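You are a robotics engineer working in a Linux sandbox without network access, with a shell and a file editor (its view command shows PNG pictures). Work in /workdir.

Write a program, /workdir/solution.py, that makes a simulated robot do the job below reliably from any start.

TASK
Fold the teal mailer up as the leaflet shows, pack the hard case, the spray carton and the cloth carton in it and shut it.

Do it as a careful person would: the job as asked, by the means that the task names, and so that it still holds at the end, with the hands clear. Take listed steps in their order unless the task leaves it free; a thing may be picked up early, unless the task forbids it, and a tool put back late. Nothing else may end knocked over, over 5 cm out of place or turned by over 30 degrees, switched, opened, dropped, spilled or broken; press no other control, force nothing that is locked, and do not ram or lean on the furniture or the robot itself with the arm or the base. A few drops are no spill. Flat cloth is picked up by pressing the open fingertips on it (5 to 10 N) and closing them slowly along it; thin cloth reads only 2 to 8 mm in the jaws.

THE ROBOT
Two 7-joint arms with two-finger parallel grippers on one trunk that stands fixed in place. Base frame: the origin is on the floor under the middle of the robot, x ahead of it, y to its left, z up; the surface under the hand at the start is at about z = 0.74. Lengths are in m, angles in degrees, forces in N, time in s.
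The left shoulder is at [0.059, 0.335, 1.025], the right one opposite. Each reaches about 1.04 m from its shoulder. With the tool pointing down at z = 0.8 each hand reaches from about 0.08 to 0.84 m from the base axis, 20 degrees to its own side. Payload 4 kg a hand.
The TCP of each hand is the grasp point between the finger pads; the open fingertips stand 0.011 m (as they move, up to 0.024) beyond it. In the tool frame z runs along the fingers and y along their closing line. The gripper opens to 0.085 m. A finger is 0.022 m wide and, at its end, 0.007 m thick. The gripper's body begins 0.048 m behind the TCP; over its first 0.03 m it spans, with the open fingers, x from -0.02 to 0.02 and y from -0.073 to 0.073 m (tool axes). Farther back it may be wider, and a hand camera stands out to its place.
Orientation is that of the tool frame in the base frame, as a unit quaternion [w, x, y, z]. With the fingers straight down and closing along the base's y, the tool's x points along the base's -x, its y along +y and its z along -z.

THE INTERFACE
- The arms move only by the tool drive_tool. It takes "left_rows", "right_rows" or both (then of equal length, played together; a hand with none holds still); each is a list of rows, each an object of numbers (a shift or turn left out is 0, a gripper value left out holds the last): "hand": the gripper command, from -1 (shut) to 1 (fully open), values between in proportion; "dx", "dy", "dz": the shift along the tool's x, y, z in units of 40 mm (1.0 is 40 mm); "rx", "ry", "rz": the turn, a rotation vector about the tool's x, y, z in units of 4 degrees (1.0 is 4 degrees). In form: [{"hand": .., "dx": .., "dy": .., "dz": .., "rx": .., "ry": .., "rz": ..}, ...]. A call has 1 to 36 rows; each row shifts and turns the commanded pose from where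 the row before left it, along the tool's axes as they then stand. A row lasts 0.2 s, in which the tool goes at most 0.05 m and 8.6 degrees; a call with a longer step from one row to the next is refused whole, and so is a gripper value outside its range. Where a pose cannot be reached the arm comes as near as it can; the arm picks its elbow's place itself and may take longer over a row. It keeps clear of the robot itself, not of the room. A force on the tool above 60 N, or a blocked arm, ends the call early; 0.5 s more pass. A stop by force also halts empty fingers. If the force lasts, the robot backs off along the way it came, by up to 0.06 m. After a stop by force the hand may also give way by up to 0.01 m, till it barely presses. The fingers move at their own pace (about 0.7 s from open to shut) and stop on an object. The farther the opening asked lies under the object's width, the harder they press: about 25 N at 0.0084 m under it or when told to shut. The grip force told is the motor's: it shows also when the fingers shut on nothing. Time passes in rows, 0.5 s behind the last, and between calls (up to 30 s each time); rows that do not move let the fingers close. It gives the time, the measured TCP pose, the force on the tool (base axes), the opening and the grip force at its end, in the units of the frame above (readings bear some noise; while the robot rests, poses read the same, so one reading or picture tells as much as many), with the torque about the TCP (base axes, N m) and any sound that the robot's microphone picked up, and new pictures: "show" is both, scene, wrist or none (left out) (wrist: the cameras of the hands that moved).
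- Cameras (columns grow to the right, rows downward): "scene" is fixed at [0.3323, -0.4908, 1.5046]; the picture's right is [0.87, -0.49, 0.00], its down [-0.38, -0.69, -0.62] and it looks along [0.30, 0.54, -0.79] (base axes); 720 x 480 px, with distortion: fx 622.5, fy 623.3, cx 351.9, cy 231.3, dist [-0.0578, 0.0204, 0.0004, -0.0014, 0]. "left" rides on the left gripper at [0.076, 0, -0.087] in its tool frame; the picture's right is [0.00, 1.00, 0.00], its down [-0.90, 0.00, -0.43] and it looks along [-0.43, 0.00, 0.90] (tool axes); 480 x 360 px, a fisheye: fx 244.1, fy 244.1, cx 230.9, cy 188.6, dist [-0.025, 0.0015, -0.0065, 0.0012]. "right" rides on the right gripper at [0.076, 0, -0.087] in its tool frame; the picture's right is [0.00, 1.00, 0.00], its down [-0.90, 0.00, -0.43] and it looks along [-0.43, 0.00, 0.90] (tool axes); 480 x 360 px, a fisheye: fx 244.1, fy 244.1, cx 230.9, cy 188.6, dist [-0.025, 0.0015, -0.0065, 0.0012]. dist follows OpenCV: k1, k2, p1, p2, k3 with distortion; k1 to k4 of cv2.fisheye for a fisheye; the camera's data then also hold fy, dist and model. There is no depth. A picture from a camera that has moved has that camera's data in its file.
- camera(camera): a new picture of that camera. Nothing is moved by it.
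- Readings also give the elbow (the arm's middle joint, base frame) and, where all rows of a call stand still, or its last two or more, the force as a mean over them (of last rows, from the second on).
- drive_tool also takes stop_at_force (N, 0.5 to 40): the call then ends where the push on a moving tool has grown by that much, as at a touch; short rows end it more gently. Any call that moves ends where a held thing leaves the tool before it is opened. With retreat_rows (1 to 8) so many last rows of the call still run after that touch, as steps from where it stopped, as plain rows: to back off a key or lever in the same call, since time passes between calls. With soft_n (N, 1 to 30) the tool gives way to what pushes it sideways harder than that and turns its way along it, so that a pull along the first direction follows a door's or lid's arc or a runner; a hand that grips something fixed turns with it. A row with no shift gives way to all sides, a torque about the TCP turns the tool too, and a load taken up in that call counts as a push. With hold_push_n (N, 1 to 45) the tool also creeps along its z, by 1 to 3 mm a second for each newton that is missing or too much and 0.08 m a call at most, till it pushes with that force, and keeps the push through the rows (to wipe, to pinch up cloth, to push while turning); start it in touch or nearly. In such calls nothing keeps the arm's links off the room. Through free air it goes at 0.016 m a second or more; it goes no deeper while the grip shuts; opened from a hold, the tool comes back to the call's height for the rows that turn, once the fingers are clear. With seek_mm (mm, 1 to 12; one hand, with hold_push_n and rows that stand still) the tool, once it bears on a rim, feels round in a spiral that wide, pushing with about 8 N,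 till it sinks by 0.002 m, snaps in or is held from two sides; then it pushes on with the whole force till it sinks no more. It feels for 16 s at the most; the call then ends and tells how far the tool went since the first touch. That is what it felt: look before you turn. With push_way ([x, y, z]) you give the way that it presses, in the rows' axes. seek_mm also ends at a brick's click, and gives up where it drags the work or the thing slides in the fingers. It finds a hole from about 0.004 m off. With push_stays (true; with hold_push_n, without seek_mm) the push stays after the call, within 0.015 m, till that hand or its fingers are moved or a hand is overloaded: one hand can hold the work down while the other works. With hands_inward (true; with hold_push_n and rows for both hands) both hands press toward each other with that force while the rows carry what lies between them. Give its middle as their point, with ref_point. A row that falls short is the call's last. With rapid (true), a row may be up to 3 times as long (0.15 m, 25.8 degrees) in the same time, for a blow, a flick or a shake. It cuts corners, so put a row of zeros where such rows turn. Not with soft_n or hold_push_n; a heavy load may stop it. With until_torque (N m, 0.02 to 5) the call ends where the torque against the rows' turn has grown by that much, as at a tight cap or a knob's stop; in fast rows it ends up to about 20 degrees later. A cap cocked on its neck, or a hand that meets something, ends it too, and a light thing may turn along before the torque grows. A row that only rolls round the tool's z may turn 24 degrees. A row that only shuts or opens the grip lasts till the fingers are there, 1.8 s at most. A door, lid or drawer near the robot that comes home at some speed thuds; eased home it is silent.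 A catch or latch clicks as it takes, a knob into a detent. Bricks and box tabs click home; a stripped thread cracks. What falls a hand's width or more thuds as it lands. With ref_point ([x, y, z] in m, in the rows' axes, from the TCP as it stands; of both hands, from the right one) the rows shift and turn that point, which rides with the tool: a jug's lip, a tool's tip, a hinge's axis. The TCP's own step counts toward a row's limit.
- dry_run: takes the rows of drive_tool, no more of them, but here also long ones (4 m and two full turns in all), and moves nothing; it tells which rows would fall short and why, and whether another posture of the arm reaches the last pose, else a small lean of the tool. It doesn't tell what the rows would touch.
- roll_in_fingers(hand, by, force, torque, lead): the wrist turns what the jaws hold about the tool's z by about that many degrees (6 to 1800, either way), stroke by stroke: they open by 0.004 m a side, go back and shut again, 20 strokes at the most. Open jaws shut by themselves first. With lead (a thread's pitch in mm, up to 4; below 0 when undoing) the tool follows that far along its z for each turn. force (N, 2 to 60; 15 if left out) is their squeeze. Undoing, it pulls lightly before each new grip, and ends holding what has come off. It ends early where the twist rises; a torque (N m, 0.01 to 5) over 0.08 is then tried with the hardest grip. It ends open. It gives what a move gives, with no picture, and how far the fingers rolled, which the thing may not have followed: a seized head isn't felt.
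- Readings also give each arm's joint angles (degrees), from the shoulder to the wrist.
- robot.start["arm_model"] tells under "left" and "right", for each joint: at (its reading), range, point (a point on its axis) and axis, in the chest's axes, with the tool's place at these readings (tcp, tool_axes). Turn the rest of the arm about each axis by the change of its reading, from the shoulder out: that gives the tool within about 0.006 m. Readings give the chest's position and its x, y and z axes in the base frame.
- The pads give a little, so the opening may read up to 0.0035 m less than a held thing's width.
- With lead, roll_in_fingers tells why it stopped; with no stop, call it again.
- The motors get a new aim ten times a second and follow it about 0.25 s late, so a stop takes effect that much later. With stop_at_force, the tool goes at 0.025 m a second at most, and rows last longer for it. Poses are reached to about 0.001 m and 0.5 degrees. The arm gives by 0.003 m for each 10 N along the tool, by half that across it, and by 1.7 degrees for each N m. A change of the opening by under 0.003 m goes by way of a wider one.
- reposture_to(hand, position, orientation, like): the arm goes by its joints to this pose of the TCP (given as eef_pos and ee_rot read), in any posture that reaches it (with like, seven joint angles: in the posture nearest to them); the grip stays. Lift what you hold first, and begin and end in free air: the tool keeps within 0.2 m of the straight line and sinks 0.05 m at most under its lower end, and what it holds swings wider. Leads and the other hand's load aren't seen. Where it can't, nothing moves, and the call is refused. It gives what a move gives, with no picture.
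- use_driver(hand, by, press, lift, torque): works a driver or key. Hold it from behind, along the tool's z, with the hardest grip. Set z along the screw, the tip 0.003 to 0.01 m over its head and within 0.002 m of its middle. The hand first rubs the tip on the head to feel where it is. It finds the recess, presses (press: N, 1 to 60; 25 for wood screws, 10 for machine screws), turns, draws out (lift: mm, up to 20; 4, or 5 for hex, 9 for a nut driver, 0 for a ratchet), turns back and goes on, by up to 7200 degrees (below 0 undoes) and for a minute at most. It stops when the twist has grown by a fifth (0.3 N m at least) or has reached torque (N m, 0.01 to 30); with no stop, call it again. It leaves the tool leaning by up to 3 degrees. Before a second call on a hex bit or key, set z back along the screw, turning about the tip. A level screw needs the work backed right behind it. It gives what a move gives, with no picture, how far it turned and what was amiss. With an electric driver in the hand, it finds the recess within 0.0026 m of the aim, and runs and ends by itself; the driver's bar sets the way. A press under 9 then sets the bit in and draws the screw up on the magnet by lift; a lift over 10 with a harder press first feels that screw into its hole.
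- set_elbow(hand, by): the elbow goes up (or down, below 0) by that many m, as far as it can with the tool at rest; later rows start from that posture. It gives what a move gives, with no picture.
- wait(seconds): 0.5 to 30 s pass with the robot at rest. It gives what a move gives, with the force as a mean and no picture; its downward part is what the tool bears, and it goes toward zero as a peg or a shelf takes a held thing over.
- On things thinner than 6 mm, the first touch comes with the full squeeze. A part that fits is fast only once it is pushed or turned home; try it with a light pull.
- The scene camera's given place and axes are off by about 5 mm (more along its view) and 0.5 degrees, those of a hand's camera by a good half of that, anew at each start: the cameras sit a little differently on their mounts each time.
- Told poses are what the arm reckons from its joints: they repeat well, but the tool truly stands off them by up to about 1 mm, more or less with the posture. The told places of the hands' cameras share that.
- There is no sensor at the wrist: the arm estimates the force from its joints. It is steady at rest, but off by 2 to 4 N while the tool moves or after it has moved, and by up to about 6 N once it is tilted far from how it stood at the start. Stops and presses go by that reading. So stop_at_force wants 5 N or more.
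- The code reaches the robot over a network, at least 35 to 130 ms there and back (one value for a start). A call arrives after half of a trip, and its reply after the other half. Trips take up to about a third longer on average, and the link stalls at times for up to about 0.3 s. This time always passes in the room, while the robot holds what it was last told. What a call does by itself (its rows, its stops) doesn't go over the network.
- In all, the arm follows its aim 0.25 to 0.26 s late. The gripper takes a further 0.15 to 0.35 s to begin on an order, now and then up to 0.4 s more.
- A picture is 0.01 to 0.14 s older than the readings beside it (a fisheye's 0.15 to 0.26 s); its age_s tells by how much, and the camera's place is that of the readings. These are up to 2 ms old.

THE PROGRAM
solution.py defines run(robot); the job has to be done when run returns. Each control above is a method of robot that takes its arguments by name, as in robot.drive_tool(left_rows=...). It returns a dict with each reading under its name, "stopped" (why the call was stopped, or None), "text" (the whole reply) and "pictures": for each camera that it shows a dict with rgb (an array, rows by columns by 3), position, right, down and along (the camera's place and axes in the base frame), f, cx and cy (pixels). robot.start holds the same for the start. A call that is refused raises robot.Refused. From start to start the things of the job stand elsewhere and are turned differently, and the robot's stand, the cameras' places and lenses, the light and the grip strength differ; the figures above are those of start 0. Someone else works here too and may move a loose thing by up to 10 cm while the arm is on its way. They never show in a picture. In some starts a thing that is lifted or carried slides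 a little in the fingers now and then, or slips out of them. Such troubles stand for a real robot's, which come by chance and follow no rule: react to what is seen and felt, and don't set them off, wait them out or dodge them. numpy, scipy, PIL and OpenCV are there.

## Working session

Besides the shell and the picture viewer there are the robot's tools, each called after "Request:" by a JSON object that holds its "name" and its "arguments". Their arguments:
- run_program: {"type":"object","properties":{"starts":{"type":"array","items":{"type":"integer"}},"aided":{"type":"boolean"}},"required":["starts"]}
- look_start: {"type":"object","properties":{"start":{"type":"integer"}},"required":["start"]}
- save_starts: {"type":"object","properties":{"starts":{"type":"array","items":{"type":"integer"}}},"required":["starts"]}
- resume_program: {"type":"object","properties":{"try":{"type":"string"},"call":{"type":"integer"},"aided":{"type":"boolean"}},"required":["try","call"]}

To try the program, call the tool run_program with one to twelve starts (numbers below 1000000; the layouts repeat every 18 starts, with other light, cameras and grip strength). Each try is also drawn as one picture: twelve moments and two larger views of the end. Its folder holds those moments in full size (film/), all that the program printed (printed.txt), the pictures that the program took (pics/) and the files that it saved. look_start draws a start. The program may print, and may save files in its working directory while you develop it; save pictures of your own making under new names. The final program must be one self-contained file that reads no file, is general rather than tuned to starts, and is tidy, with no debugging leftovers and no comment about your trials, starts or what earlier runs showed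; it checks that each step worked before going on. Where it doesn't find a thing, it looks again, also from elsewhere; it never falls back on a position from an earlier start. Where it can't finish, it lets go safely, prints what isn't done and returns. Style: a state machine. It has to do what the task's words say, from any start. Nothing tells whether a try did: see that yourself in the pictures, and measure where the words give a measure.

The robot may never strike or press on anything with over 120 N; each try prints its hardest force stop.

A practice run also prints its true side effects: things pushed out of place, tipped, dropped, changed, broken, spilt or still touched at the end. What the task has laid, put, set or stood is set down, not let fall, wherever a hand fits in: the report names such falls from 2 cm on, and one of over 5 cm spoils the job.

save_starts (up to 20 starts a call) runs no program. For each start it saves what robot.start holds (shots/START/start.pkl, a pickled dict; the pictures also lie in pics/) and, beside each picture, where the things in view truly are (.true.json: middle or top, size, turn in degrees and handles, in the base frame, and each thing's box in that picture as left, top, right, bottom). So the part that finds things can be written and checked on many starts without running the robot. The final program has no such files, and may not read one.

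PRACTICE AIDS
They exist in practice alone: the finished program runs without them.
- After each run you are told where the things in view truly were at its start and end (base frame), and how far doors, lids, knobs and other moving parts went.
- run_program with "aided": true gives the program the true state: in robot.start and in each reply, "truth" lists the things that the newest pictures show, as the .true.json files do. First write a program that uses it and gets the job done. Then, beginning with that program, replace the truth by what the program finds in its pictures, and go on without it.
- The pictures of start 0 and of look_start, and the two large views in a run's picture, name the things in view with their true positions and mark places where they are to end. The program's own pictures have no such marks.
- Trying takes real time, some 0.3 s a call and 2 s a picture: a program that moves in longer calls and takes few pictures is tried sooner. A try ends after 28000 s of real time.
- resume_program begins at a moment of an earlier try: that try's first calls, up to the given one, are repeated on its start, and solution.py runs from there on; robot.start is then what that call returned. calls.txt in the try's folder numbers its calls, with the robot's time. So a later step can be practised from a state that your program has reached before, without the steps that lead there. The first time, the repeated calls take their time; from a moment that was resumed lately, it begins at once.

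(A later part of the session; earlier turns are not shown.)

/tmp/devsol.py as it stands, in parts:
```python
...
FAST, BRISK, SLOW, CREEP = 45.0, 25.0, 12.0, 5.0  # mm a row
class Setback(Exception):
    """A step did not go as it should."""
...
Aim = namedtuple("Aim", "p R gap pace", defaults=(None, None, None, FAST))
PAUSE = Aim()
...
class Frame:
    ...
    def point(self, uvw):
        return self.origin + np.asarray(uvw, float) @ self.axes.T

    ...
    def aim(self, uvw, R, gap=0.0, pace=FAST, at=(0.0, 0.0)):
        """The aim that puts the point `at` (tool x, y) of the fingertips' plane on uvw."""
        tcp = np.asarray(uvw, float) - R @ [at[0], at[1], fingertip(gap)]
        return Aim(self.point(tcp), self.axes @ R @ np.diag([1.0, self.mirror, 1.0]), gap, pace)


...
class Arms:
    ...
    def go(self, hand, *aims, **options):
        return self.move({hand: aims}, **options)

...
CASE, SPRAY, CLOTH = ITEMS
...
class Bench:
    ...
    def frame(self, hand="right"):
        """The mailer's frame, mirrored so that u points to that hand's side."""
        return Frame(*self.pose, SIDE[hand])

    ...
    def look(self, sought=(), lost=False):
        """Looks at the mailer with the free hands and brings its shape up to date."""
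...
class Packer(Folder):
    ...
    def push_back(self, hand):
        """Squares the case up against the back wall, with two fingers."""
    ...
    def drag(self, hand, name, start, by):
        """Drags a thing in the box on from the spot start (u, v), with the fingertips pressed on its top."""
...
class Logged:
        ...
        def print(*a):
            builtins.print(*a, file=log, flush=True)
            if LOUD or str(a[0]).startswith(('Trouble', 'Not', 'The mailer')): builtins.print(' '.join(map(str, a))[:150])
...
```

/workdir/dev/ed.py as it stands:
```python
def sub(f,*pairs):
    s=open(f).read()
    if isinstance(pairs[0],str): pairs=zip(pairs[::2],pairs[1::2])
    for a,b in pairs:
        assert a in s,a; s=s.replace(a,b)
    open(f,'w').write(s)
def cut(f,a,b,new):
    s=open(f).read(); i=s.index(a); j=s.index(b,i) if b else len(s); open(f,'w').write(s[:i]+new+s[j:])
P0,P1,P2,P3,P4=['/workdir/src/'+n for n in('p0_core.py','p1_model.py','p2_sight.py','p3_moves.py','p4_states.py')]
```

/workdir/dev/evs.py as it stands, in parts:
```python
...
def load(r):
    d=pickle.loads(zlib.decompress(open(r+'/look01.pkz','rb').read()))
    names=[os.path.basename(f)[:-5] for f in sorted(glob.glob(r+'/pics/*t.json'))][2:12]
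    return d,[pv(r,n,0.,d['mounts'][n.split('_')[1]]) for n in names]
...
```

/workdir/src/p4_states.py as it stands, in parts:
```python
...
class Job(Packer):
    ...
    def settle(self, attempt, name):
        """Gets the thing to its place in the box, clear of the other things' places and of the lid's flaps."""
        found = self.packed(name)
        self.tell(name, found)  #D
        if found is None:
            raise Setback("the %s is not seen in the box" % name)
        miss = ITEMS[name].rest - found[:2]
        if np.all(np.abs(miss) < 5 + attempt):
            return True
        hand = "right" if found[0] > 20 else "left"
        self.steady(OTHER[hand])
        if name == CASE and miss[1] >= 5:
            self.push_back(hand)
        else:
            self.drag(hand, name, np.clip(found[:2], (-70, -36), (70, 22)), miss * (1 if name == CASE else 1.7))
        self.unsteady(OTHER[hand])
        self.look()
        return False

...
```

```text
truly, at the end (base frame, m): teal mailer right wall top middle [0.47, -0.117, 0.805], turned to 89.6 degrees (shut 90.0, open 0.0); teal mailer left wall top middle [0.479, 0.083, 0.804], turned to 91.5 degrees (shut 90.0, open 0.0); teal mailer right lid wing middle [0.471, -0.108, 0.779], turned to 92.1 degrees (shut 90.0, open 0.0); teal mailer right outer wall middle [0.47, -0.12, 0.773], turned to 89.6 degrees (shut 90.0, open 0.0); teal mailer right inner wall middle [0.47, -0.113, 0.774], turned to 89.8 degrees (shut 90.0, open 0.0); teal mailer left lid wing middle [0.479, 0.075, 0.779], turned to 90.3 degrees (shut 90.0, open 0.0); teal mailer left outer wall middle [0.479, 0.087, 0.773], turned to 89.6 degrees (shut 90.0, open 0.0); teal mailer left inner wall middle [0.478, 0.08, 0.773], turned to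 87.8 degrees (shut 90.0, open 0.0); teal mailer lid middle [0.474, -0.017, 0.802], turned to 91.2 degrees (shut 90.0, open 0.0); teal mailer front wall middle [0.417, -0.014, 0.773], turned to 89.2 degrees (shut 90.0, open 0.0); teal mailer tuck flap middle [0.42, -0.014, 0.772], turned to 88.4 degrees (shut 90.0, open 0.0); teal mailer back wall middle [0.53, -0.019, 0.773], turned to 91.2 degrees (shut 90.0, open 0.0); hand nut middle [0.623, -0.49, 0.878], turned -90.0 degrees; clamp flange middle [0.623, -0.49, 0.859], turned -90.0 degrees; new wheel middle [0.623, -0.49, 0.84], turned -90.0 degrees; worn wheel middle [0.678, -0.345, 0.754], turned -50.0 degrees
truly, parts that move: teal mailer left front ear turns from 90 (shut) to 0 (open) degrees: -0 at the start, -0 to 149.1 on the way, 89.5 at the end; teal mailer right inner wall turns from 90 (shut) to 0 (open) degrees: 0 at the start, 0 to 99 on the way, 89.8 at the end; teal mailer left inner wall turns from 90 (shut) to 0 (open) degrees: 0 at the start, 0 to 98.9 on the way, 87.8 at the end; teal mailer left wall top turns from 90 (shut) to 0 (open) degrees: 0 at the start, -0.6 to 99.1 on the way, 91.5 at the end; teal mailer right wall top turns from 90 (shut) to 0 (open) degrees: 0 at the start, 0 to 99.3 on the way, 89.6 at the end; teal mailer left outer wall turns from 90 (shut) to 0 (open) degrees: -0 at the start, -1.8 to 90.4 on the way, 89.6 at the end; teal mailer right outer wall turns from 90 (shut) to 0 (open) degrees: -0 at the start, -0 to 90.4 on the way, 89.6 at the end; teal mailer right back ear turns from 90 (shut) to 0 (open) degrees: 0 at the start, -77.2 to 153.1 on the way, 89.5 at the end
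The mailer is folded, packed and shut.

start 400005: the program ran to its end; ended at 910 s after 300 calls; force stops 0; side effects: none; picture: runs/075_start400005/film.png
truly, at the start (base frame, m): teal mailer middle [0.539, 0.206, 0.741], turned -159.0 degrees; hard case middle [0.519, 0.518, 0.757], turned 21.0 degrees; teal mailer inside top [0.541, 0.202, 0.743], turned -159.0 degrees; spray carton middle [0.483, -0.116, 0.751], turned -82.0 degrees; cloth carton middle [0.494, -0.236, 0.749], turned 20.0 degrees; teal mailer right lid wing middle [0.494, 0.001, 0.741], turned to 0.0 degrees (shut 90.0, open 0.0); teal mailer tuck flap middle [0.631, -0.035, 0.741], turned to -0.0 degrees (shut 90.0, open 0.0); teal mailer lid middle [0.601, 0.043, 0.741], turned to -0.0 degrees (shut 90.0, open 0.0); worn wheel middle [0.628, -0.245, 0.754], turned -50.0 degrees; teal mailer right back ear middle [0.453, 0.08, 0.741], turned to 0.0 degrees (shut 90.0, open 0.0); teal mailer back wall middle [0.571, 0.123, 0.741], turned to -0.0 degrees (shut 90.0, open 0.0); hand nut middle [0.573, -0.39, 0.878], turned -90.0 degrees; teal mailer front wall middle [0.508, 0.288, 0.741], turned to 0.0 degrees (shut 90.0, open 0.0); teal mailer left lid wing middle [0.709, 0.084, 0.741], turned to 0.0 degrees (shut 90.0, open 0.0); clamp flange middle [0.573, -0.39, 0.859], turned -90.0 degrees; new wheel middle [0.573, -0.39, 0.84], turned -90.0 degrees
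truly, at the end (base frame, m): teal mailer right wall top middle [0.451, -0.102, 0.805], turned to 88.8 degrees (shut 90.0, open 0.0); teal mailer left wall top middle [0.465, 0.098, 0.804], turned to 92.0 degrees (shut 90.0, open 0.0); teal mailer right lid wing middle [0.452, -0.093, 0.779], turned to 92.0 degrees (shut 90.0, open 0.0); teal mailer right outer wall middle [0.45, -0.106, 0.773], turned to 89.6 degrees (shut 90.0, open 0.0); teal mailer right inner wall middle [0.451, -0.099, 0.774], turned to 90.5 degrees (shut 90.0, open 0.0); teal mailer left outer wall middle [0.465, 0.101, 0.773], turned to 89.6 degrees (shut 90.0, open 0.0); teal mailer left lid wing middle [0.465, 0.089, 0.779], turned to 91.8 degrees (shut 90.0, open 0.0); teal mailer left inner wall middle [0.464, 0.094, 0.773], turned to 87.3 degrees (shut 90.0, open 0.0); teal mailer lid middle [0.458, -0.002, 0.802], turned to 91.2 degrees (shut 90.0, open 0.0); hand nut middle [0.573, -0.39, 0.878], turned -90.0 degrees; clamp flange middle [0.573, -0.39, 0.859], turned -90.0 degrees; teal mailer front wall middle [0.401, 0.002, 0.773], turned to 89.1 degrees (shut 90.0, open 0.0); teal mailer tuck flap middle [0.404, 0.001, 0.772], turned to 88.4 degrees (shut 90.0, open 0.0); new wheel middle [0.573, -0.39, 0.84], turned -90.0 degrees; teal mailer back wall middle [0.513, -0.006, 0.773], turned to 91.2 degrees (shut 90.0, open 0.0); polishing wheel middle [0.573, -0.39, 0.812], turned -90.0 degrees
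truly, parts that move: teal mailer right lid wing turns from 90 (shut) to 0 (open) degrees: 0 at the start, 0 to 156.1 on the way, 92 at the end; teal mailer tuck flap turns from 90 (shut) to 0 (open) degrees: -0 at the start, -0 to 122.9 on the way, 88.4 at the end; teal mailer lid turns from 90 (shut) to 0 (open) degrees: -0 at the start, -61.7 to 91.2 on the way, 91.2 at the end; teal mailer right back ear turns from 90 (shut) to 0 (open) degrees: 0 at the start, -76.8 to 153.2 on the way, 89.5 at the end; teal mailer back wall turns from 90 (shut) to 0 (open) degrees: -0 at the start, -0.4 to 161.8 on the way, 91.2 at the end; teal mailer front wall turns from 90 (shut) to 0 (open) degrees: 0 at the start, -3.3 to 89.8 on the way, 89.1 at the end; teal mailer left lid wing turns from 90 (shut) to 0 (open) degrees: 0 at the start, 0 to 157.5 on the way, 91.8 at the end; teal mailer right front ear turns from 90 (shut) to 0 (open) degrees: -0 at the start, -7.1 to 151.9 on the way, 89.5 at the end
The mailer is folded, packed and shut.

start 400007: the program ran to its end; ended at 880 s after 293 calls; force stops 0; side effects: none; picture: runs/075_start400007/film.png
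truly, at the start (base frame, m): teal mailer middle [0.516, 0.104, 0.741], turned -63.0 degrees; hard case middle [0.606, 0.43, 0.757], turned 59.0 degrees; teal mailer inside top [0.52, 0.106, 0.743], turned -63.0 degrees; spray carton middle [0.443, -0.209, 0.751], turned 22.0 degrees; cloth carton middle [0.707, -0.139, 0.749], turned 101.0 degrees; teal mailer right front ear middle [0.496, -0.047, 0.741], turned to -0.0 degrees (shut 90.0, open 0.0); teal mailer right inner wall middle [0.61, -0.078, 0.741], turned to 0.0 degrees (shut 90.0, open 0.0); teal mailer right wall top middle [0.594, -0.047, 0.741], turned to 0.0 degrees (shut 90.0, open 0.0); teal mailer right outer wall middle [0.578, -0.016, 0.741], turned to -0.0 degrees (shut 90.0, open 0.0); teal mailer right back ear middle [0.65, 0.032, 0.741], turned to 0.0 degrees (shut 90.0, open 0.0); teal mailer front wall middle [0.438, 0.064, 0.741], turned to 0.0 degrees (shut 90.0, open 0.0); teal mailer left inner wall middle [0.423, 0.286, 0.741], turned to 0.0 degrees (shut 90.0, open 0.0); teal mailer left wall top middle [0.439, 0.255, 0.741], turned to 0.0 degrees (shut 90.0, open 0.0); teal mailer left outer wall middle [0.455, 0.224, 0.741], turned to -0.0 degrees (shut 90.0, open 0.0); teal mailer left back ear middle [0.536, 0.255, 0.741], turned to 0.0 degrees (shut 90.0, open 0.0); worn wheel middle [0.628, -0.295, 0.754], turned -50.0 degrees
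truly, at the end (base frame, m): teal mailer right wall top middle [0.461, -0.102, 0.804], turned to 90.6 degrees (shut 90.0, open 0.0); teal mailer left wall top middle [0.465, 0.099, 0.805], turned to 89.7 degrees (shut 90.0, open 0.0); teal mailer right lid wing middle [0.462, -0.092, 0.779], turned to 92.7 degrees (shut 90.0, open 0.0); teal mailer right outer wall middle [0.461, -0.105, 0.773], turned to 89.6 degrees (shut 90.0, open 0.0); teal mailer left outer wall middle [0.465, 0.102, 0.773], turned to 89.6 degrees (shut 90.0, open 0.0); teal mailer left lid wing middle [0.466, 0.088, 0.779], turned to 95.2 degrees (shut 90.0, open 0.0); teal mailer right inner wall middle [0.461, -0.098, 0.773], turned to 88.8 degrees (shut 90.0, open 0.0); teal mailer left inner wall middle [0.465, 0.095, 0.774], turned to 89.6 degrees (shut 90.0, open 0.0); teal mailer lid middle [0.463, -0.002, 0.802], turned to 91.2 degrees (shut 90.0, open 0.0); hand nut middle [0.573, -0.44, 0.878], turned -90.0 degrees; teal mailer front wall middle [0.406, 0.0, 0.773], turned to 89.2 degrees (shut 90.0, open 0.0); teal mailer tuck flap middle [0.409, 0.0, 0.772], turned to 88.4 degrees (shut 90.0, open 0.0); clamp flange middle [0.573, -0.44, 0.859], turned -90.0 degrees; teal mailer back wall middle [0.519, -0.003, 0.773], turned to 91.2 degrees (shut 90.0, open 0.0); new wheel middle [0.573, -0.44, 0.84], turned -90.0 degrees; polishing wheel middle [0.573, -0.44, 0.812], turned -90.0 degrees
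truly, parts that move: teal mailer right front ear turns from 90 (shut) to 0 (open) degrees: -0 at the start, -1.5 to 150.7 on the way, 89.5 at the end; teal mailer right inner wall turns from 90 (shut) to 0 (open) degrees: 0 at the start, 0 to 98.8 on the way, 88.8 at the end; teal mailer right wall top turns from 90 (shut) to 0 (open) degrees: 0 at the start, 0 to 98.3 on the way, 90.6 at the end; teal mailer right outer wall turns from 90 (shut) to 0 (open) degrees: -0 at the start, -0 to 90.4 on the way, 89.6 at the end; teal mailer right back ear turns from 90 (shut) to 0 (open) degrees: 0 at the start, -76.9 to 157.3 on the way, 89.5 at the end; teal mailer front wall turns from 90 (shut) to 0 (open) degrees: 0 at the start, -3.2 to 89.7 on the way, 89.2 at the end; teal mailer left inner wall turns from 90 (shut) to 0 (open) degrees: 0 at the start, 0 to 99.4 on the way, 89.6 at the end; teal mailer left wall top turns from 90 (shut) to 0 (open) degrees: 0 at the start, -0.7 to 99.1 on the way, 89.7 at the end
Trouble while packing the spray carton: the spray carton is not in the fingers
The mailer is folded, packed and shut.

start 500001: the program ran to its end; ended at 864 s after 287 calls; force stops 0; side effects: none; picture: runs/075_start500001/film.png
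truly, at the start (base frame, m): teal mailer middle [0.518, 0.019, 0.741], turned -92.0 degrees; hard case middle [0.465, 0.401, 0.757], turned -91.0 degrees; teal mailer inside top [0.522, 0.019, 0.743], turned -92.0 degrees; spray carton middle [0.447, -0.331, 0.751], turned -74.0 degrees; cloth carton middle [0.811, -0.143, 0.749], turned 75.0 degrees; teal mailer right inner wall middle [0.51, -0.185, 0.741], turned to 0.0 degrees (shut 90.0, open 0.0); teal mailer right wall top middle [0.511, -0.15, 0.741], turned to 0.0 degrees (shut 90.0, open 0.0); teal mailer right outer wall middle [0.513, -0.115, 0.741], turned to -0.0 degrees (shut 90.0, open 0.0); hand nut middle [0.623, -0.49, 0.878], turned -90.0 degrees; teal mailer right front ear middle [0.427, -0.102, 0.741], turned to -0.0 degrees (shut 90.0, open 0.0); teal mailer left inner wall middle [0.526, 0.223, 0.741], turned to 0.0 degrees (shut 90.0, open 0.0); teal mailer left wall top middle [0.525, 0.189, 0.741], turned to 0.0 degrees (shut 90.0, open 0.0); clamp flange middle [0.623, -0.49, 0.859], turned -90.0 degrees; teal mailer right back ear middle [0.6, -0.109, 0.741], turned to 0.0 degrees (shut 90.0, open 0.0); teal mailer left outer wall middle [0.523, 0.154, 0.741], turned to -0.0 degrees (shut 90.0, open 0.0); teal mailer left front ear middle [0.436, 0.148, 0.741], turned to -0.0 degrees (shut 90.0, open 0.0)
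truly, at the end (base frame, m): teal mailer right wall top middle [0.472, -0.116, 0.805], turned to 89.7 degrees (shut 90.0, open 0.0); teal mailer left wall top middle [0.48, 0.085, 0.805], turned to 90.0 degrees (shut 90.0, open 0.0); teal mailer right outer wall middle [0.472, -0.119, 0.773], turned to 89.6 degrees (shut 90.0, open 0.0); teal mailer right lid wing middle [0.473, -0.106, 0.779], turned to 92.8 degrees (shut 90.0, open 0.0); teal mailer left lid wing middle [0.48, 0.075, 0.779], turned to 92.9 degrees (shut 90.0, open 0.0); teal mailer left outer wall middle [0.48, 0.088, 0.773], turned to 89.6 degrees (shut 90.0, open 0.0); teal mailer right inner wall middle [0.472, -0.112, 0.774], turned to 89.7 degrees (shut 90.0, open 0.0); teal mailer left inner wall middle [0.48, 0.081, 0.774], turned to 89.3 degrees (shut 90.0, open 0.0); teal mailer lid middle [0.476, -0.015, 0.802], turned to 91.2 degrees (shut 90.0, open 0.0); teal mailer front wall middle [0.419, -0.013, 0.773], turned to 89.2 degrees (shut 90.0, open 0.0); teal mailer tuck flap middle [0.422, -0.013, 0.772], turned to 88.4 degrees (shut 90.0, open 0.0); teal mailer back wall middle [0.532, -0.018, 0.773], turned to 91.2 degrees (shut 90.0, open 0.0); hand nut middle [0.623, -0.49, 0.878], turned -90.0 degrees; clamp flange middle [0.623, -0.49, 0.859], turned -90.0 degrees; new wheel middle [0.623, -0.49, 0.84], turned -90.0 degrees; worn wheel middle [0.678, -0.345, 0.754], turned -50.0 degrees
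truly, parts that move: teal mailer right inner wall turns from 90 (shut) to 0 (open) degrees: 0 at the start, 0 to 99.5 on the way, 89.7 at the end; teal mailer right wall top turns from 90 (shut) to 0 (open) degrees: 0 at the start, 0 to 99.1 on the way, 89.7 at the end; teal mailer right outer wall turns from 90 (shut) to 0 (open) degrees: -0 at the start, -0 to 90.4 on the way, 89.6 at the end; teal mailer right front ear turns from 90 (shut) to 0 (open) degrees: -0 at the start, -1.7 to 152.9 on the way, 89.5 at the end; teal mailer left inner wall turns from 90 (shut) to 0 (open) degrees: 0 at the start, 0 to 99.1 on the way, 89.3 at the end; teal mailer left wall top turns from 90 (shut) to 0 (open) degrees: 0 at the start, -0.6 to 99.2 on the way, 90 at the end; teal mailer right back ear turns from 90 (shut) to 0 (open) degrees: 0 at the start, -77.6 to 156.4 on the way, 89.5 at the end; teal mailer left outer wall turns from 90 (shut) to 0 (open) degrees: -0 at the start, -1.9 to 90.4 on the way, 89.6 at the end
The mailer is folded, packed and shut.

start 500009: the program ran to its end; ended at 842 s after 298 calls; force stops 0; side effects: none; picture: runs/075_start500009/film.png
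truly, at the start (base frame, m): teal mailer middle [0.579, 0.064, 0.741], turned -109.0 degrees; hard case middle [0.646, 0.355, 0.757], turned 3.0 degrees; teal mailer inside top [0.583, 0.063, 0.743], turned -109.0 degrees; spray carton middle [0.446, -0.168, 0.751], turned -41.0 degrees; cloth carton middle [0.551, -0.232, 0.749], turned -42.0 degrees; teal mailer right inner wall middle [0.513, -0.129, 0.741], turned to 0.0 degrees (shut 90.0, open 0.0); teal mailer right wall top middle [0.524, -0.096, 0.741], turned to 0.0 degrees (shut 90.0, open 0.0); teal mailer front wall middle [0.496, 0.093, 0.741], turned to 0.0 degrees (shut 90.0, open 0.0); teal mailer right front ear middle [0.457, -0.026, 0.741], turned to -0.0 degrees (shut 90.0, open 0.0); teal mailer left front ear middle [0.538, 0.211, 0.741], turned to -0.0 degrees (shut 90.0, open 0.0); teal mailer right outer wall middle [0.535, -0.063, 0.741], turned to -0.0 degrees (shut 90.0, open 0.0); teal mailer right back ear middle [0.62, -0.082, 0.741], turned to 0.0 degrees (shut 90.0, open 0.0); teal mailer left outer wall middle [0.623, 0.192, 0.741], turned to -0.0 degrees (shut 90.0, open 0.0); teal mailer left wall top middle [0.635, 0.225, 0.741], turned to 0.0 degrees (shut 90.0, open 0.0); teal mailer left inner wall middle [0.646, 0.257, 0.741], turned to 0.0 degrees (shut 90.0, open 0.0); teal mailer back wall middle [0.663, 0.035, 0.741], turned to -0.0 degrees (shut 90.0, open 0.0)
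truly, at the end (base frame, m): teal mailer right wall top middle [0.474, -0.118, 0.805], turned to 90.1 degrees (shut 90.0, open 0.0); teal mailer left wall top middle [0.48, 0.082, 0.805], turned to 89.8 degrees (shut 90.0, open 0.0); teal mailer right lid wing middle [0.475, -0.109, 0.779], turned to 91.0 degrees (shut 90.0, open 0.0); teal mailer right outer wall middle [0.474, -0.121, 0.773], turned to 89.6 degrees (shut 90.0, open 0.0); teal mailer left outer wall middle [0.48, 0.086, 0.773], turned to 89.6 degrees (shut 90.0, open 0.0); teal mailer left lid wing middle [0.48, 0.073, 0.779], turned to 93.5 degrees (shut 90.0, open 0.0); teal mailer right inner wall middle [0.474, -0.114, 0.774], turned to 89.3 degrees (shut 90.0, open 0.0); teal mailer left inner wall middle [0.479, 0.079, 0.774], turned to 89.6 degrees (shut 90.0, open 0.0); teal mailer lid middle [0.477, -0.018, 0.802], turned to 91.2 degrees (shut 90.0, open 0.0); teal mailer front wall middle [0.42, -0.016, 0.773], turned to 89.2 degrees (shut 90.0, open 0.0); teal mailer tuck flap middle [0.423, -0.016, 0.772], turned to 88.4 degrees (shut 90.0, open 0.0); teal mailer back wall middle [0.532, -0.019, 0.773], turned to 91.2 degrees (shut 90.0, open 0.0); hand nut middle [0.623, -0.49, 0.878], turned -90.0 degrees; clamp flange middle [0.623, -0.49, 0.859], turned -90.0 degrees; new wheel middle [0.623, -0.49, 0.84], turned -90.0 degrees; worn wheel middle [0.678, -0.345, 0.754], turned -50.0 degrees
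truly, parts that move: teal mailer right inner wall turns from 90 (shut) to 0 (open) degrees: 0 at the start, 0 to 100 on the way, 89.3 at the end; teal mailer right wall top turns from 90 (shut) to 0 (open) degrees: 0 at the start, 0 to 99 on the way, 90.1 at the end; teal mailer front wall turns from 90 (shut) to 0 (open) degrees: 0 at the start, -3.2 to 89.8 on the way, 89.2 at the end; teal mailer right front ear turns from 90 (shut) to 0 (open) degrees: -0 at the start, -0.4 to 152.7 on the way, 89.5 at the end; teal mailer left front ear turns from 90 (shut) to 0 (open) degrees: -0 at the start, -0 to 152.9 on the way, 89.5 at the end; teal mailer right outer wall turns from 90 (shut) to 0 (open) degrees: -0 at the start, -0 to 90.4 on the way, 89.6 at the end; teal mailer right back ear turns from 90 (shut) to 0 (open) degrees: 0 at the start, -77.8 to 155.5 on the way, 89.5 at the end; teal mailer left outer wall turns from 90 (shut) to 0 (open) degrees: -0 at the start, -1.6 to 90.4 on the way, 89.6 at the end
The mailer is folded, packed and shut.

start 600005: the program ran to its end; ended at 888 s after 293 calls; force stops 0; side effects: none; picture: runs/075_start600005/film.png
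truly, at the start (base frame, m): teal mailer middle [0.516, 0.104, 0.741], turned -63.0 degrees; hard case middle [0.606, 0.43, 0.757], turned 59.0 degrees; teal mailer inside top [0.52, 0.106, 0.743], turned -63.0 degrees; spray carton middle [0.443, -0.209, 0.751], turned 22.0 degrees; cloth carton middle [0.707, -0.139, 0.749], turned 101.0 degrees; teal mailer right front ear middle [0.496, -0.047, 0.741], turned to -0.0 degrees (shut 90.0, open 0.0); teal mailer right inner wall middle [0.61, -0.078, 0.741], turned to 0.0 degrees (shut 90.0, open 0.0); teal mailer right wall top middle [0.594, -0.047, 0.741], turned to 0.0 degrees (shut 90.0, open 0.0); teal mailer right outer wall middle [0.578, -0.016, 0.741], turned to -0.0 degrees (shut 90.0, open 0.0); teal mailer left back ear middle [0.536, 0.255, 0.741], turned to 0.0 degrees (shut 90.0, open 0.0); teal mailer left lid wing middle [0.619, 0.286, 0.741], turned to 0.0 degrees (shut 90.0, open 0.0); teal mailer left wall top middle [0.439, 0.255, 0.741], turned to 0.0 degrees (shut 90.0, open 0.0); teal mailer left inner wall middle [0.423, 0.286, 0.741], turned to 0.0 degrees (shut 90.0, open 0.0); teal mailer left outer wall middle [0.455, 0.224, 0.741], turned to -0.0 degrees (shut 90.0, open 0.0); teal mailer right back ear middle [0.65, 0.032, 0.741], turned to 0.0 degrees (shut 90.0, open 0.0); teal mailer front wall middle [0.438, 0.064, 0.741], turned to 0.0 degrees (shut 90.0, open 0.0)
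truly, at the end (base frame, m): teal mailer right wall top middle [0.452, -0.104, 0.805], turned to 89.9 degrees (shut 90.0, open 0.0); teal mailer left wall top middle [0.464, 0.096, 0.805], turned to 89.5 degrees (shut 90.0, open 0.0); teal mailer right lid wing middle [0.454, -0.095, 0.779], turned to 91.6 degrees (shut 90.0, open 0.0); teal mailer right outer wall middle [0.452, -0.107, 0.773], turned to 89.6 degrees (shut 90.0, open 0.0); teal mailer right inner wall middle [0.452, -0.1, 0.774], turned to 89.4 degrees (shut 90.0, open 0.0); teal mailer left outer wall middle [0.465, 0.1, 0.773], turned to 89.6 degrees (shut 90.0, open 0.0); teal mailer left lid wing middle [0.465, 0.086, 0.779], turned to 95.1 degrees (shut 90.0, open 0.0); teal mailer left inner wall middle [0.464, 0.092, 0.774], turned to 89.8 degrees (shut 90.0, open 0.0); teal mailer lid middle [0.459, -0.004, 0.802], turned to 91.2 degrees (shut 90.0, open 0.0); hand nut middle [0.573, -0.44, 0.878], turned -90.0 degrees; teal mailer front wall middle [0.402, 0.0, 0.773], turned to 89.1 degrees (shut 90.0, open 0.0); teal mailer tuck flap middle [0.405, 0.0, 0.772], turned to 88.4 degrees (shut 90.0, open 0.0); clamp flange middle [0.573, -0.44, 0.859], turned -90.0 degrees; teal mailer back wall middle [0.514, -0.007, 0.773], turned to 91.2 degrees (shut 90.0, open 0.0); new wheel middle [0.573, -0.44, 0.84], turned -90.0 degrees; polishing wheel middle [0.573, -0.44, 0.812], turned -90.0 degrees
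truly, parts that move: teal mailer right front ear turns from 90 (shut) to 0 (open) degrees: -0 at the start, -1.1 to 153.1 on the way, 89.5 at the end; teal mailer right inner wall turns from 90 (shut) to 0 (open) degrees: 0 at the start, 0 to 99 on the way, 89.4 at the end; teal mailer right wall top turns from 90 (shut) to 0 (open) degrees: 0 at the start, 0 to 99.2 on the way, 89.9 at the end; teal mailer right outer wall turns from 90 (shut) to 0 (open) degrees: -0 at the start, -0 to 90.4 on the way, 89.6 at the end; teal mailer left back ear turns from 90 (shut) to 0 (open) degrees: 0 at the start, -77.1 to 155.3 on the way, 90.1 at the end; teal mailer left lid wing turns from 90 (shut) to 0 (open) degrees: 0 at the start, 0 to 161.4 on the way, 95.1 at the end; teal mailer left wall top turns from 90 (shut) to 0 (open) degrees: 0 at the start, -0.6 to 99.3 on the way, 89.5 at the end; teal mailer left inner wall turns from 90 (shut) to 0 (open) degrees: 0 at the start, 0 to 97.9 on the way, 89.8 at the end
The mailer is folded, packed and shut.

start 600019: the program ran to its end; ended at 929 s after 316 calls; force stops 0; side effects: none; picture: runs/075_start600019/film.png
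truly, at the start (base frame, m): teal mailer middle [0.474, 0.089, 0.741], turned -112.0 degrees; hard case middle [0.426, 0.402, 0.757], turned 154.0 degrees; teal mailer inside top [0.477, 0.087, 0.743], turned -112.0 degrees; spray carton middle [0.365, -0.214, 0.751], turned -115.0 degrees; cloth carton middle [0.684, -0.164, 0.749], turned 111.0 degrees; teal mailer right back ear middle [0.508, -0.059, 0.741], turned to 0.0 degrees (shut 90.0, open 0.0); teal mailer right lid wing middle [0.594, -0.083, 0.741], turned to 0.0 degrees (shut 90.0, open 0.0); teal mailer right inner wall middle [0.398, -0.101, 0.741], turned to 0.0 degrees (shut 90.0, open 0.0); worn wheel middle [0.578, -0.345, 0.754], turned -50.0 degrees; teal mailer right wall top middle [0.411, -0.069, 0.741], turned to 0.0 degrees (shut 90.0, open 0.0); teal mailer right outer wall middle [0.424, -0.037, 0.741], turned to -0.0 degrees (shut 90.0, open 0.0); hand nut middle [0.523, -0.49, 0.878], turned -90.0 degrees; teal mailer left front ear middle [0.439, 0.237, 0.741], turned to -0.0 degrees (shut 90.0, open 0.0); clamp flange middle [0.523, -0.49, 0.859], turned -90.0 degrees; teal mailer left outer wall middle [0.523, 0.214, 0.741], turned to -0.0 degrees (shut 90.0, open 0.0); teal mailer left wall top middle [0.536, 0.247, 0.741], turned to 0.0 degrees (shut 90.0, open 0.0)
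truly, at the end (base frame, m): teal mailer right wall top middle [0.458, -0.117, 0.805], turned to 90.2 degrees (shut 90.0, open 0.0); teal mailer left wall top middle [0.461, 0.083, 0.805], turned to 90.0 degrees (shut 90.0, open 0.0); teal mailer right outer wall middle [0.458, -0.121, 0.773], turned to 89.6 degrees (shut 90.0, open 0.0); teal mailer right lid wing middle [0.459, -0.107, 0.779], turned to 94.1 degrees (shut 90.0, open 0.0); teal mailer left outer wall middle [0.461, 0.086, 0.773], turned to 89.6 degrees (shut 90.0, open 0.0); teal mailer left lid wing middle [0.462, 0.073, 0.779], turned to 95.7 degrees (shut 90.0, open 0.0); teal mailer right inner wall middle [0.458, -0.113, 0.774], turned to 89.1 degrees (shut 90.0, open 0.0); teal mailer left inner wall middle [0.461, 0.079, 0.774], turned to 89.4 degrees (shut 90.0, open 0.0); teal mailer lid middle [0.46, -0.017, 0.802], turned to 91.2 degrees (shut 90.0, open 0.0); teal mailer front wall middle [0.403, -0.016, 0.773], turned to 89.1 degrees (shut 90.0, open 0.0); teal mailer tuck flap middle [0.406, -0.016, 0.772], turned to 88.4 degrees (shut 90.0, open 0.0); hand nut middle [0.523, -0.49, 0.878], turned -90.0 degrees; clamp flange middle [0.523, -0.49, 0.859], turned -90.0 degrees; teal mailer back wall middle [0.515, -0.018, 0.773], turned to 91.2 degrees (shut 90.0, open 0.0); worn wheel middle [0.578, -0.345, 0.754], turned -50.0 degrees; new wheel middle [0.523, -0.49, 0.84], turned -90.0 degrees
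truly, parts that move: teal mailer right back ear turns from 90 (shut) to 0 (open) degrees: 0 at the start, -77.5 to 156.9 on the way, 89.5 at the end; teal mailer right lid wing turns from 90 (shut) to 0 (open) degrees: 0 at the start, 0 to 158.8 on the way, 94.1 at the end; teal mailer right inner wall turns from 90 (shut) to 0 (open) degrees: 0 at the start, 0 to 99 on the way, 89.1 at the end; teal mailer right wall top turns from 90 (shut) to 0 (open) degrees: 0 at the start, 0 to 99.2 on the way, 90.2 at the end; teal mailer right outer wall turns from 90 (shut) to 0 (open) degrees: -0 at the start, -0 to 90.4 on the way, 89.6 at the end; teal mailer left front ear turns from 90 (shut) to 0 (open) degrees: -0 at the start, -0 to 152 on the way, 89.5 at the end; teal mailer left outer wall turns from 90 (shut) to 0 (open) degrees: -0 at the start, -1.5 to 90.4 on the way, 89.6 at the end; teal mailer left wall top turns from 90 (shut) to 0 (open) degrees: 0 at the start, -0.7 to 99.2 on the way, 90 at the end
Trouble while laying the blank straight: stopped in row 3 (right hand): the held thing left the tool; the commanded pose is now the measured one
Trouble while folding the left ears in: the right hand has no hold of the card
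The mailer is folded, packed and shut.
```

```bash
cd /workdir; cp -r src dev/src_075; python3 build.py final; cp solution.py dev/final_075.py; OMP_NUM_THREADS=1 python3 dev/marg.py runs/075_* 2>&1 | fold -w 200; head -42 runs/075_start600019/log.txt | cut -c1-130
```

```text
075_start100023 wall-elbow 97 F31 pecks 2 
075_start100041 wall-elbow 113 F28 pecks 2 
075_start200007 wall-elbow 169 F33 pecks 2 
075_start200009 wall-elbow 108 F31 pecks 2 
075_start300009 wall-elbow 117 F32 pecks 2 
075_start300011 wall-elbow 86 F30 pecks 2 
075_start400005 wall-elbow 180 F35 pecks 2 
075_start400007 wall-elbow 91 F33 pecks 2 {'packing the spray carton': 2}
075_start500001 wall-elbow 112 F29 pecks 2 
075_start500009 wall-elbow 123 F32 pecks 2 
075_start600005 wall-elbow 121 F30 pecks 2 
075_start600019 wall-elbow 116 F32 pecks 2 {'folding the left ears in': 2}
spray s 0.61..0.84; unm q 0.56..0.92; unm d 0.2..2.7; creasing BW 39..41; standing BW 100..100; q folding the left ears  0.61..0.95; left ears LFE 0..95; left ears LBE -44..95; right ears RFE 0..95; r
ight ears RBE -44..94; left wing LLW 95..98; right wing RLW 0..96; q folding the tuck flap 0.53..0.69; tuck L -31..-27; tuck TF 55..64; clear 18..334; hard s 0.9..0.93; q packing the hard case 0.53..0
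.72; hard s box 0.76..0.85; q making room for the ca 0.59..0.71; q packing the spray cart 0.55..0.72; spray s box 0.65..0.78; spray u 33.9..37.8; spray v -23.2..-19.5; spray t -0.7..0.7; cloth s 0.82.
.0.93; q packing the cloth cart 0.58..0.72; cloth s box 0.64..0.77; cloth u -43.3..-39.2; cloth v -24.9..-21.6; cloth t -2.4..0.9; hard u 0.1..3.4; hard v 25..27; hard t -0.1..1.6; q shutting the lid 
0.61..0.77; shutting L 80..82
== t0 finding the things
survey q0.98 E301.5 M39
== t11 laying the blank straight
  clearance inf
  spray carton s0.79 [ 366.5 -213.    65. ]
Trouble while laying the blank straight: stopped in row 3 (right hand): the held thing left the tool; the commanded pose is now th
== t32 laying the blank straight
  clearance inf
  cloth carton s0.89 [ 684.5 -164.   111. ]
unmoved q0.90 [-0.2 -0.4 -0. ]
look3 t93 q0.98 FW2 x383 y40 yaw-91
== t93 creasing the back wall
repose right 1 41 True raise_back
  held L e[0,1,13] g0.0 
  back free L e[1,1,13] g0.0 
look4 t140 q0.97 BW41
== t140 raising the front wall
repose right 0.5 143 True raise_front
  pinched L e[1,1,13] g0.0 R e[1,1,0] g3.2 
look5 t182 q0.97 FW47 BW38 x495 y-37
== t182 standing the back wall up
repose right 0.5 70 True set_back
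  back deep L e[1,1,13] g86.1 R e[-1,5,11] g0.0 
look6 t242 q0.91 BW100 LBE-44 RBE-44
== t242 folding the left ears in
repose right 0.5 163 True grip_front
Trouble while folding the left ears in: the right hand has no hold of the card
  trouble R e[0,1,0] g9.7 
look7 t267 q0.95 BW91 x524 y-48 yaw-87
== t267 folding the left ears in
repose right 0.5 102 True grip_front
look8 t289 q0.90 FW88 x506 y-47 yaw-90
repose left 0.5 72 True fold_flap
look9 t344 q0.88 BW85 L2 LFE89 LBE92
== t344 folding the right ears in
look10 t363 q0.92 BW88 y12
repose right 0.5 69 True fold_flap
look11 t416 q0.90 BW85 RFE94 RBE93 x508
== t416 locking the right side
repose right 1 23 True raise_side
look12 t441 q0.89 ROW36 x507
repose right 0.5 170 False latch
```

```bash
cd /workdir && python3 - <<'E'
import pickle,glob,re
def calls(r):
    f=open(r+'/calls.pkl','rb')
    while True:
        try: yield pickle.load(f)
        except EOFError: return
for n,k,r in calls('runs/075_start600019'):
    if 17<r['t']<33 or 250<r['t']<266:
        print(n[:5],round(r['t'],1),len(k.get('right_rows',[])),[round(1000*x) for x in r['right_eef_pos']],round(1000*r['right_gripper_width'],1),r['right_finger_force'],(r['stopped'] or '')[:60],re.findall(r'heard.*',r['text']))
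print()
for d in sorted(glob.glob('runs/0[67][0-9]_*')):
    try: L=[l.strip() for l in open(d+'/log.txt') if 'left the tool' in l or 'no hold' in l]
    except: continue
    for l in L: print(d[5:],l[14:90])
E
```

```text
drive 17.7 7 [384, -173, 1010] 55.9 0.0  []
drive 19.0 4 [385, -172, 848] 55.9 0.0  []
drive 20.0 2 [384, -173, 848] 55.9 0.0  []
drive 21.8 3 [366, -213, 808] 42.9 0.1  []
drive 23.6 6 [366, -213, 778] 42.9 0.1  []
drive 25.1 2 [367, -213, 778] 28.1 30.2  []
drive 27.0 6 [364, -346, 823] 20.8 1.5  []
drive 28.1 9 [364, -345, 817] 15.9 0.0 stopped in row 3 (right hand): the held thing left the tool; []
drive 29.1 2 [364, -345, 817] 15.9 0.1  []
drive 31.6 8 [364, -344, 1010] 30.8 0.1  []
drive 32.4 1 [364, -344, 1010] 30.8 0.0  []
drive 250.8 3 [395, -158, 910] 54.8 0.0  []
drive 255.1 17 [394, -86, 786] 2.7 25.2  []
drive 257.2 7 [436, -96, 803] 3.2 25.3  []
drive 259.1 3 [449, -106, 817] 9.7 0.9  []
drive 261.8 8 [448, -106, 1010] 24.3 0.2  []
drive 265.0 12 [296, -186, 1012] 0.0 24.3  []

073_start63 packing the hard case: stopped in row 9 (left hand): the held thing left the
075_start600019 laying the blank straight: stopped in row 3 (right hand): the held thing lef
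075_start600019 folding the left ears in: the right hand has no hold of the card
```

```bash
cd /workdir && python3 - <<'E'
import sys; sys.path.insert(0,'dev')
from ed import *
sub(P4,'''        if name == CASE and miss[1] >= 5:
            self.push_back(hand)
        else:
            self.drag(hand, name, np.clip(found[:2], (-70, -36), (70, 22)), miss * (1 if name == CASE else 1.7))
''','''        if name == CASE and 5 <= miss[1] < 32:
            self.push_back(hand)
        else:
            start = np.clip(found[:2], (-70, -36), (70, 22))
            end = np.clip(start + miss * (1 if name == CASE else 1.7), (-75, -40), (75, 26))
            self.drag(hand, name, start, end - start)
''')
E
cat > dev/drop.py <<'E'
def drops(U, j=j, a=a):
    put = j.put
    def fake(hand, aim, height, *via):
        k = round(aim.gap + 12)
        if k not in U or not via: return put(hand, aim, height, *via)
        level = a.carrying[1].p[2] + height; p = j.frame(hand).point((U.pop(k), -38, 0)); g = a.aim[hand].gap
        a.go(hand, *[Aim(np.r_[q[:2], level], pace=BRISK) for q in (a.aim[hand].p, via[0])], *[aim._replace(p=np.r_[q[:2], level], pace=FAST) for q in (via[1], p)])
        a.go(hand, Aim(gap=g + 24), PAUSE, PAUSE); a.go(hand, Aim(gap=g)); raise Setback('dropped %d' % k)
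    j.put = fake; j.look()
E
grep -n "look.*L-2\|look.*L-3" runs/075_start500009/log.txt | head -1; grep -A1 "tuck bent" runs/075_start500009/log.txt; awk '$2>655 && $2<690' runs/075_start500009/calls.txt | tr '\n' ';' | sed 's/ s drive_tool//g'
```

```text
60:look19 t654 q0.68 BW87 L-28 TF62
  tuck bent R e[0,4,5] g3.2 
look19 t654 q0.68 BW87 L-28 TF62
226 656.9;227 659.9 s reposture_to;228 661.4;229 662.8;230 663.8;231 666.0;232 667.8;233 669.2;234 670.1;235 676.0;236 679.7;237 682.7;238 684.0;
```

```bash
cd /workdir && cat > dev/drop.sh <<'E'
# drop.sh caseU sprayU clothU ; then resume 075_start500009 call 225
python3 build.py tries=9 first=12 resume=runs/075_start500009/look19.pkz x="$(cat dev/drop.py)
drops({k:v for k,v in {52:$1,28:$2,66:$3}.items() if v is not None})"
E
sh dev/drop.sh 60 85 30
```

```text
(no output)
```

Request:
{"name": "resume_program", "arguments": {"try": "075_start500009", "call": 225, "aided": true}}

```text
start 500009: the program ran to its end; ended at 938 s after 129 calls; force stops 0; side effects: none; picture: runs/076_start500009/film.png
truly, at the start (base frame, m): teal mailer middle [0.579, 0.064, 0.741], turned -109.0 degrees; hard case middle [0.646, 0.355, 0.757], turned 3.0 degrees; teal mailer inside top [0.583, 0.063, 0.743], turned -109.0 degrees; spray carton middle [0.446, -0.168, 0.751], turned -41.0 degrees; cloth carton middle [0.551, -0.232, 0.749], turned -42.0 degrees; teal mailer right inner wall middle [0.513, -0.129, 0.741], turned to 0.0 degrees (shut 90.0, open 0.0); teal mailer right wall top middle [0.524, -0.096, 0.741], turned to 0.0 degrees (shut 90.0, open 0.0); teal mailer front wall middle [0.496, 0.093, 0.741], turned to 0.0 degrees (shut 90.0, open 0.0); teal mailer right front ear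 middle [0.457, -0.026, 0.741], turned to -0.0 degrees (shut 90.0, open 0.0); teal mailer left front ear middle [0.538, 0.211, 0.741], turned to -0.0 degrees (shut 90.0, open 0.0); teal mailer right outer wall middle [0.535, -0.063, 0.741], turned to -0.0 degrees (shut 90.0, open 0.0); teal mailer right back ear middle [0.62, -0.082, 0.741], turned to 0.0 degrees (shut 90.0, open 0.0); teal mailer left outer wall middle [0.623, 0.192, 0.741], turned to -0.0 degrees (shut 90.0, open 0.0); teal mailer left wall top middle [0.635, 0.225, 0.741], turned to 0.0 degrees (shut 90.0, open 0.0); teal mailer left inner wall middle [0.646, 0.257, 0.741], turned to 0.0 degrees (shut 90.0, open 0.0); teal mailer back wall middle [0.663, 0.035, 0.741], turned to -0.0 degrees (shut 90.0, open 0.0)
truly, at the end (base frame, m): teal mailer middle [0.477, -0.015, 0.741], turned -90.0 degrees; hard case middle [0.499, 0.002, 0.789], turned -85.0 degrees; teal mailer inside top [0.481, -0.015, 0.743], turned -90.0 degrees; spray carton middle [0.445, -0.344, 0.751], turned -90.0 degrees; cloth carton middle [0.645, -0.233, 0.749], turned 1.0 degrees; teal mailer left lid wing middle [0.546, 0.076, 0.863], turned to 93.4 degrees (shut 90.0, open 0.0); teal mailer right lid wing middle [0.547, -0.107, 0.864], turned to 90.9 degrees (shut 90.0, open 0.0); teal mailer left wall top middle [0.476, 0.085, 0.804], turned to 91.1 degrees (shut 90.0, open 0.0); teal mailer right wall top middle [0.477, -0.116, 0.805], turned to 90.2 degrees (shut 90.0, open 0.0); teal mailer left front ear middle [0.444, 0.085, 0.772], turned to 89.5 degrees (shut 90.0, open 0.0); teal mailer right front ear middle [0.445, -0.116, 0.772], turned to 89.5 degrees (shut 90.0, open 0.0); teal mailer left outer wall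 middle [0.476, 0.088, 0.773], turned to 89.5 degrees (shut 90.0, open 0.0); teal mailer right outer wall middle [0.477, -0.119, 0.773], turned to 89.5 degrees (shut 90.0, open 0.0); teal mailer tuck flap middle [0.581, -0.015, 0.92], turned to 64.8 degrees (shut 90.0, open 0.0); teal mailer left inner wall middle [0.476, 0.081, 0.773], turned to 88.3 degrees (shut 90.0, open 0.0); teal mailer right inner wall middle [0.477, -0.112, 0.774], turned to 89.2 degrees (shut 90.0, open 0.0)
truly, parts that move: teal mailer right inner wall turns from 90 (shut) to 0 (open) degrees: 0 at the start, 0 to 100 on the way, 89.2 at the end; teal mailer right wall top turns from 90 (shut) to 0 (open) degrees: 0 at the start, 0 to 99 on the way, 90.2 at the end; teal mailer front wall turns from 90 (shut) to 0 (open) degrees: 0 at the start, -3.2 to 89.8 on the way, 88.4 at the end; teal mailer right front ear turns from 90 (shut) to 0 (open) degrees: -0 at the start, -0.4 to 152.7 on the way, 89.5 at the end; teal mailer left front ear turns from 90 (shut) to 0 (open) degrees: -0 at the start, -0 to 152.9 on the way, 89.5 at the end; teal mailer right outer wall turns from 90 (shut) to 0 (open) degrees: -0 at the start, -0 to 90.4 on the way, 89.5 at the end; teal mailer right back ear turns from 90 (shut) to 0 (open) degrees: 0 at the start, -77.8 to 155.5 on the way, 89.7 at the end; teal mailer left outer wall turns from 90 (shut) to 0 (open) degrees: -0 at the start, -1.6 to 90.4 on the way, 89.5 at the end
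Trouble while packing the hard case: dropped 52
Not done: making room for the cartons; packing the spray carton; settling the spray carton; packing the cloth carton; settling the cloth carton; settl
```

```bash
cd /workdir && cut -c1-120 runs/076_start500009/log.txt | head -36; cat > dev/box.py <<'E'
"""crops of the box from the item dumps of a run -> /tmp/m.png"""
import sys,glob,pickle,zlib,cv2,numpy as np
ims=[]
for f in sorted(glob.glob(sys.argv[1]+'/look*.pkz')):
    d=pickle.loads(zlib.decompress(open(f,'rb').read()))
    if 'item' in d or 'right' not in d['reply']['pictures']: continue
    im=np.ascontiguousarray(d['reply']['pictures']['right']['rgb'][60:220,10:210,::-1]); cv2.putText(im,f[-6:-4],(170,15),0,.5,(0,0,255)); ims.append(im)
ims=ims[:int(sys.argv[2]) if sys.argv[2:] else 18]; ims+=[0*ims[0]]*(-len(ims)%6); cv2.imwrite('/tmp/m.png',np.vstack([np.hstack(ims[i:i+6]) for i in range(0,len(ims),6)]))
E
python3 dev/box.py runs/076_start500009 6
```

```text
look1 t657 q0.63 LLW94 RLW91 LWT90 RWT90 LFE90 RFE90 LOW90 ROW90 TF65 LIW90 RIW89 x476 y-17 yaw-90 | err LFE+5 RFE+5 x-1
== t657 packing the hard case
  clearance 201
repose left 0.5 27 True pick
  hard case s0.90 [645.5 354.    2. ] err [-0.5 -1.  -1. ] 
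unmoved q0.71 [ 0.6  1.1 -0.6]
Trouble while packing the hard case: dropped 52
  trouble FW89 LBE90 L-31 BW87
look3 t691 q0.58  | err RFE+5 TF-4
== t691 packing the hard case
== t691 making room for the cartons
  hard case s0.45 [-45.1 -43.9   8.9]
look5 t724 q0.64  | err RFE+5 LFE+5 TF-4
== t724 making room for the cartons
  hard case s0.66 [-18.   14.   -2.9]
repose left 0.5 25 True push_back
  pushed R e[0,0,9] g0.0 RBE90
look7 t752 q0.67  | err LFE+5 RFE+5 TF-4
== t752 making room for the cartons
  hard case s0.68 [-16.  24.   3.]
look9 t783 q0.68  | err LFE+5 RFE+5 TF-4
== t783 making room for the cartons
  hard case s0.68 [-17.   24.    2.9]
look11 t812 q0.66  | err LLW+4 LFE+5 RFE+5 TF-4
== t812 making room for the cartons
  hard case s0.67 [-14.   24.    2.9]
  touched y-15
look13 t844 q0.67  | err LLW+4 RFE+5 LFE+5 TF-4
== t844 making room for the cartons
  hard case s0.68 [-15.9  24.    2.9]
look15 t874 q0.69  | err LLW+4 LFE+5 RFE+5 TF-4
== t874 making room for the cartons
  hard case s0.68 [-14.9  24.1   2.8]
look17 t907 q0.69  | err LLW+4 RFE+5 LFE+5 TF-4
== t907 making room for the cartons
  hard case s0.68 [-14.9  24.1   2.8]
```

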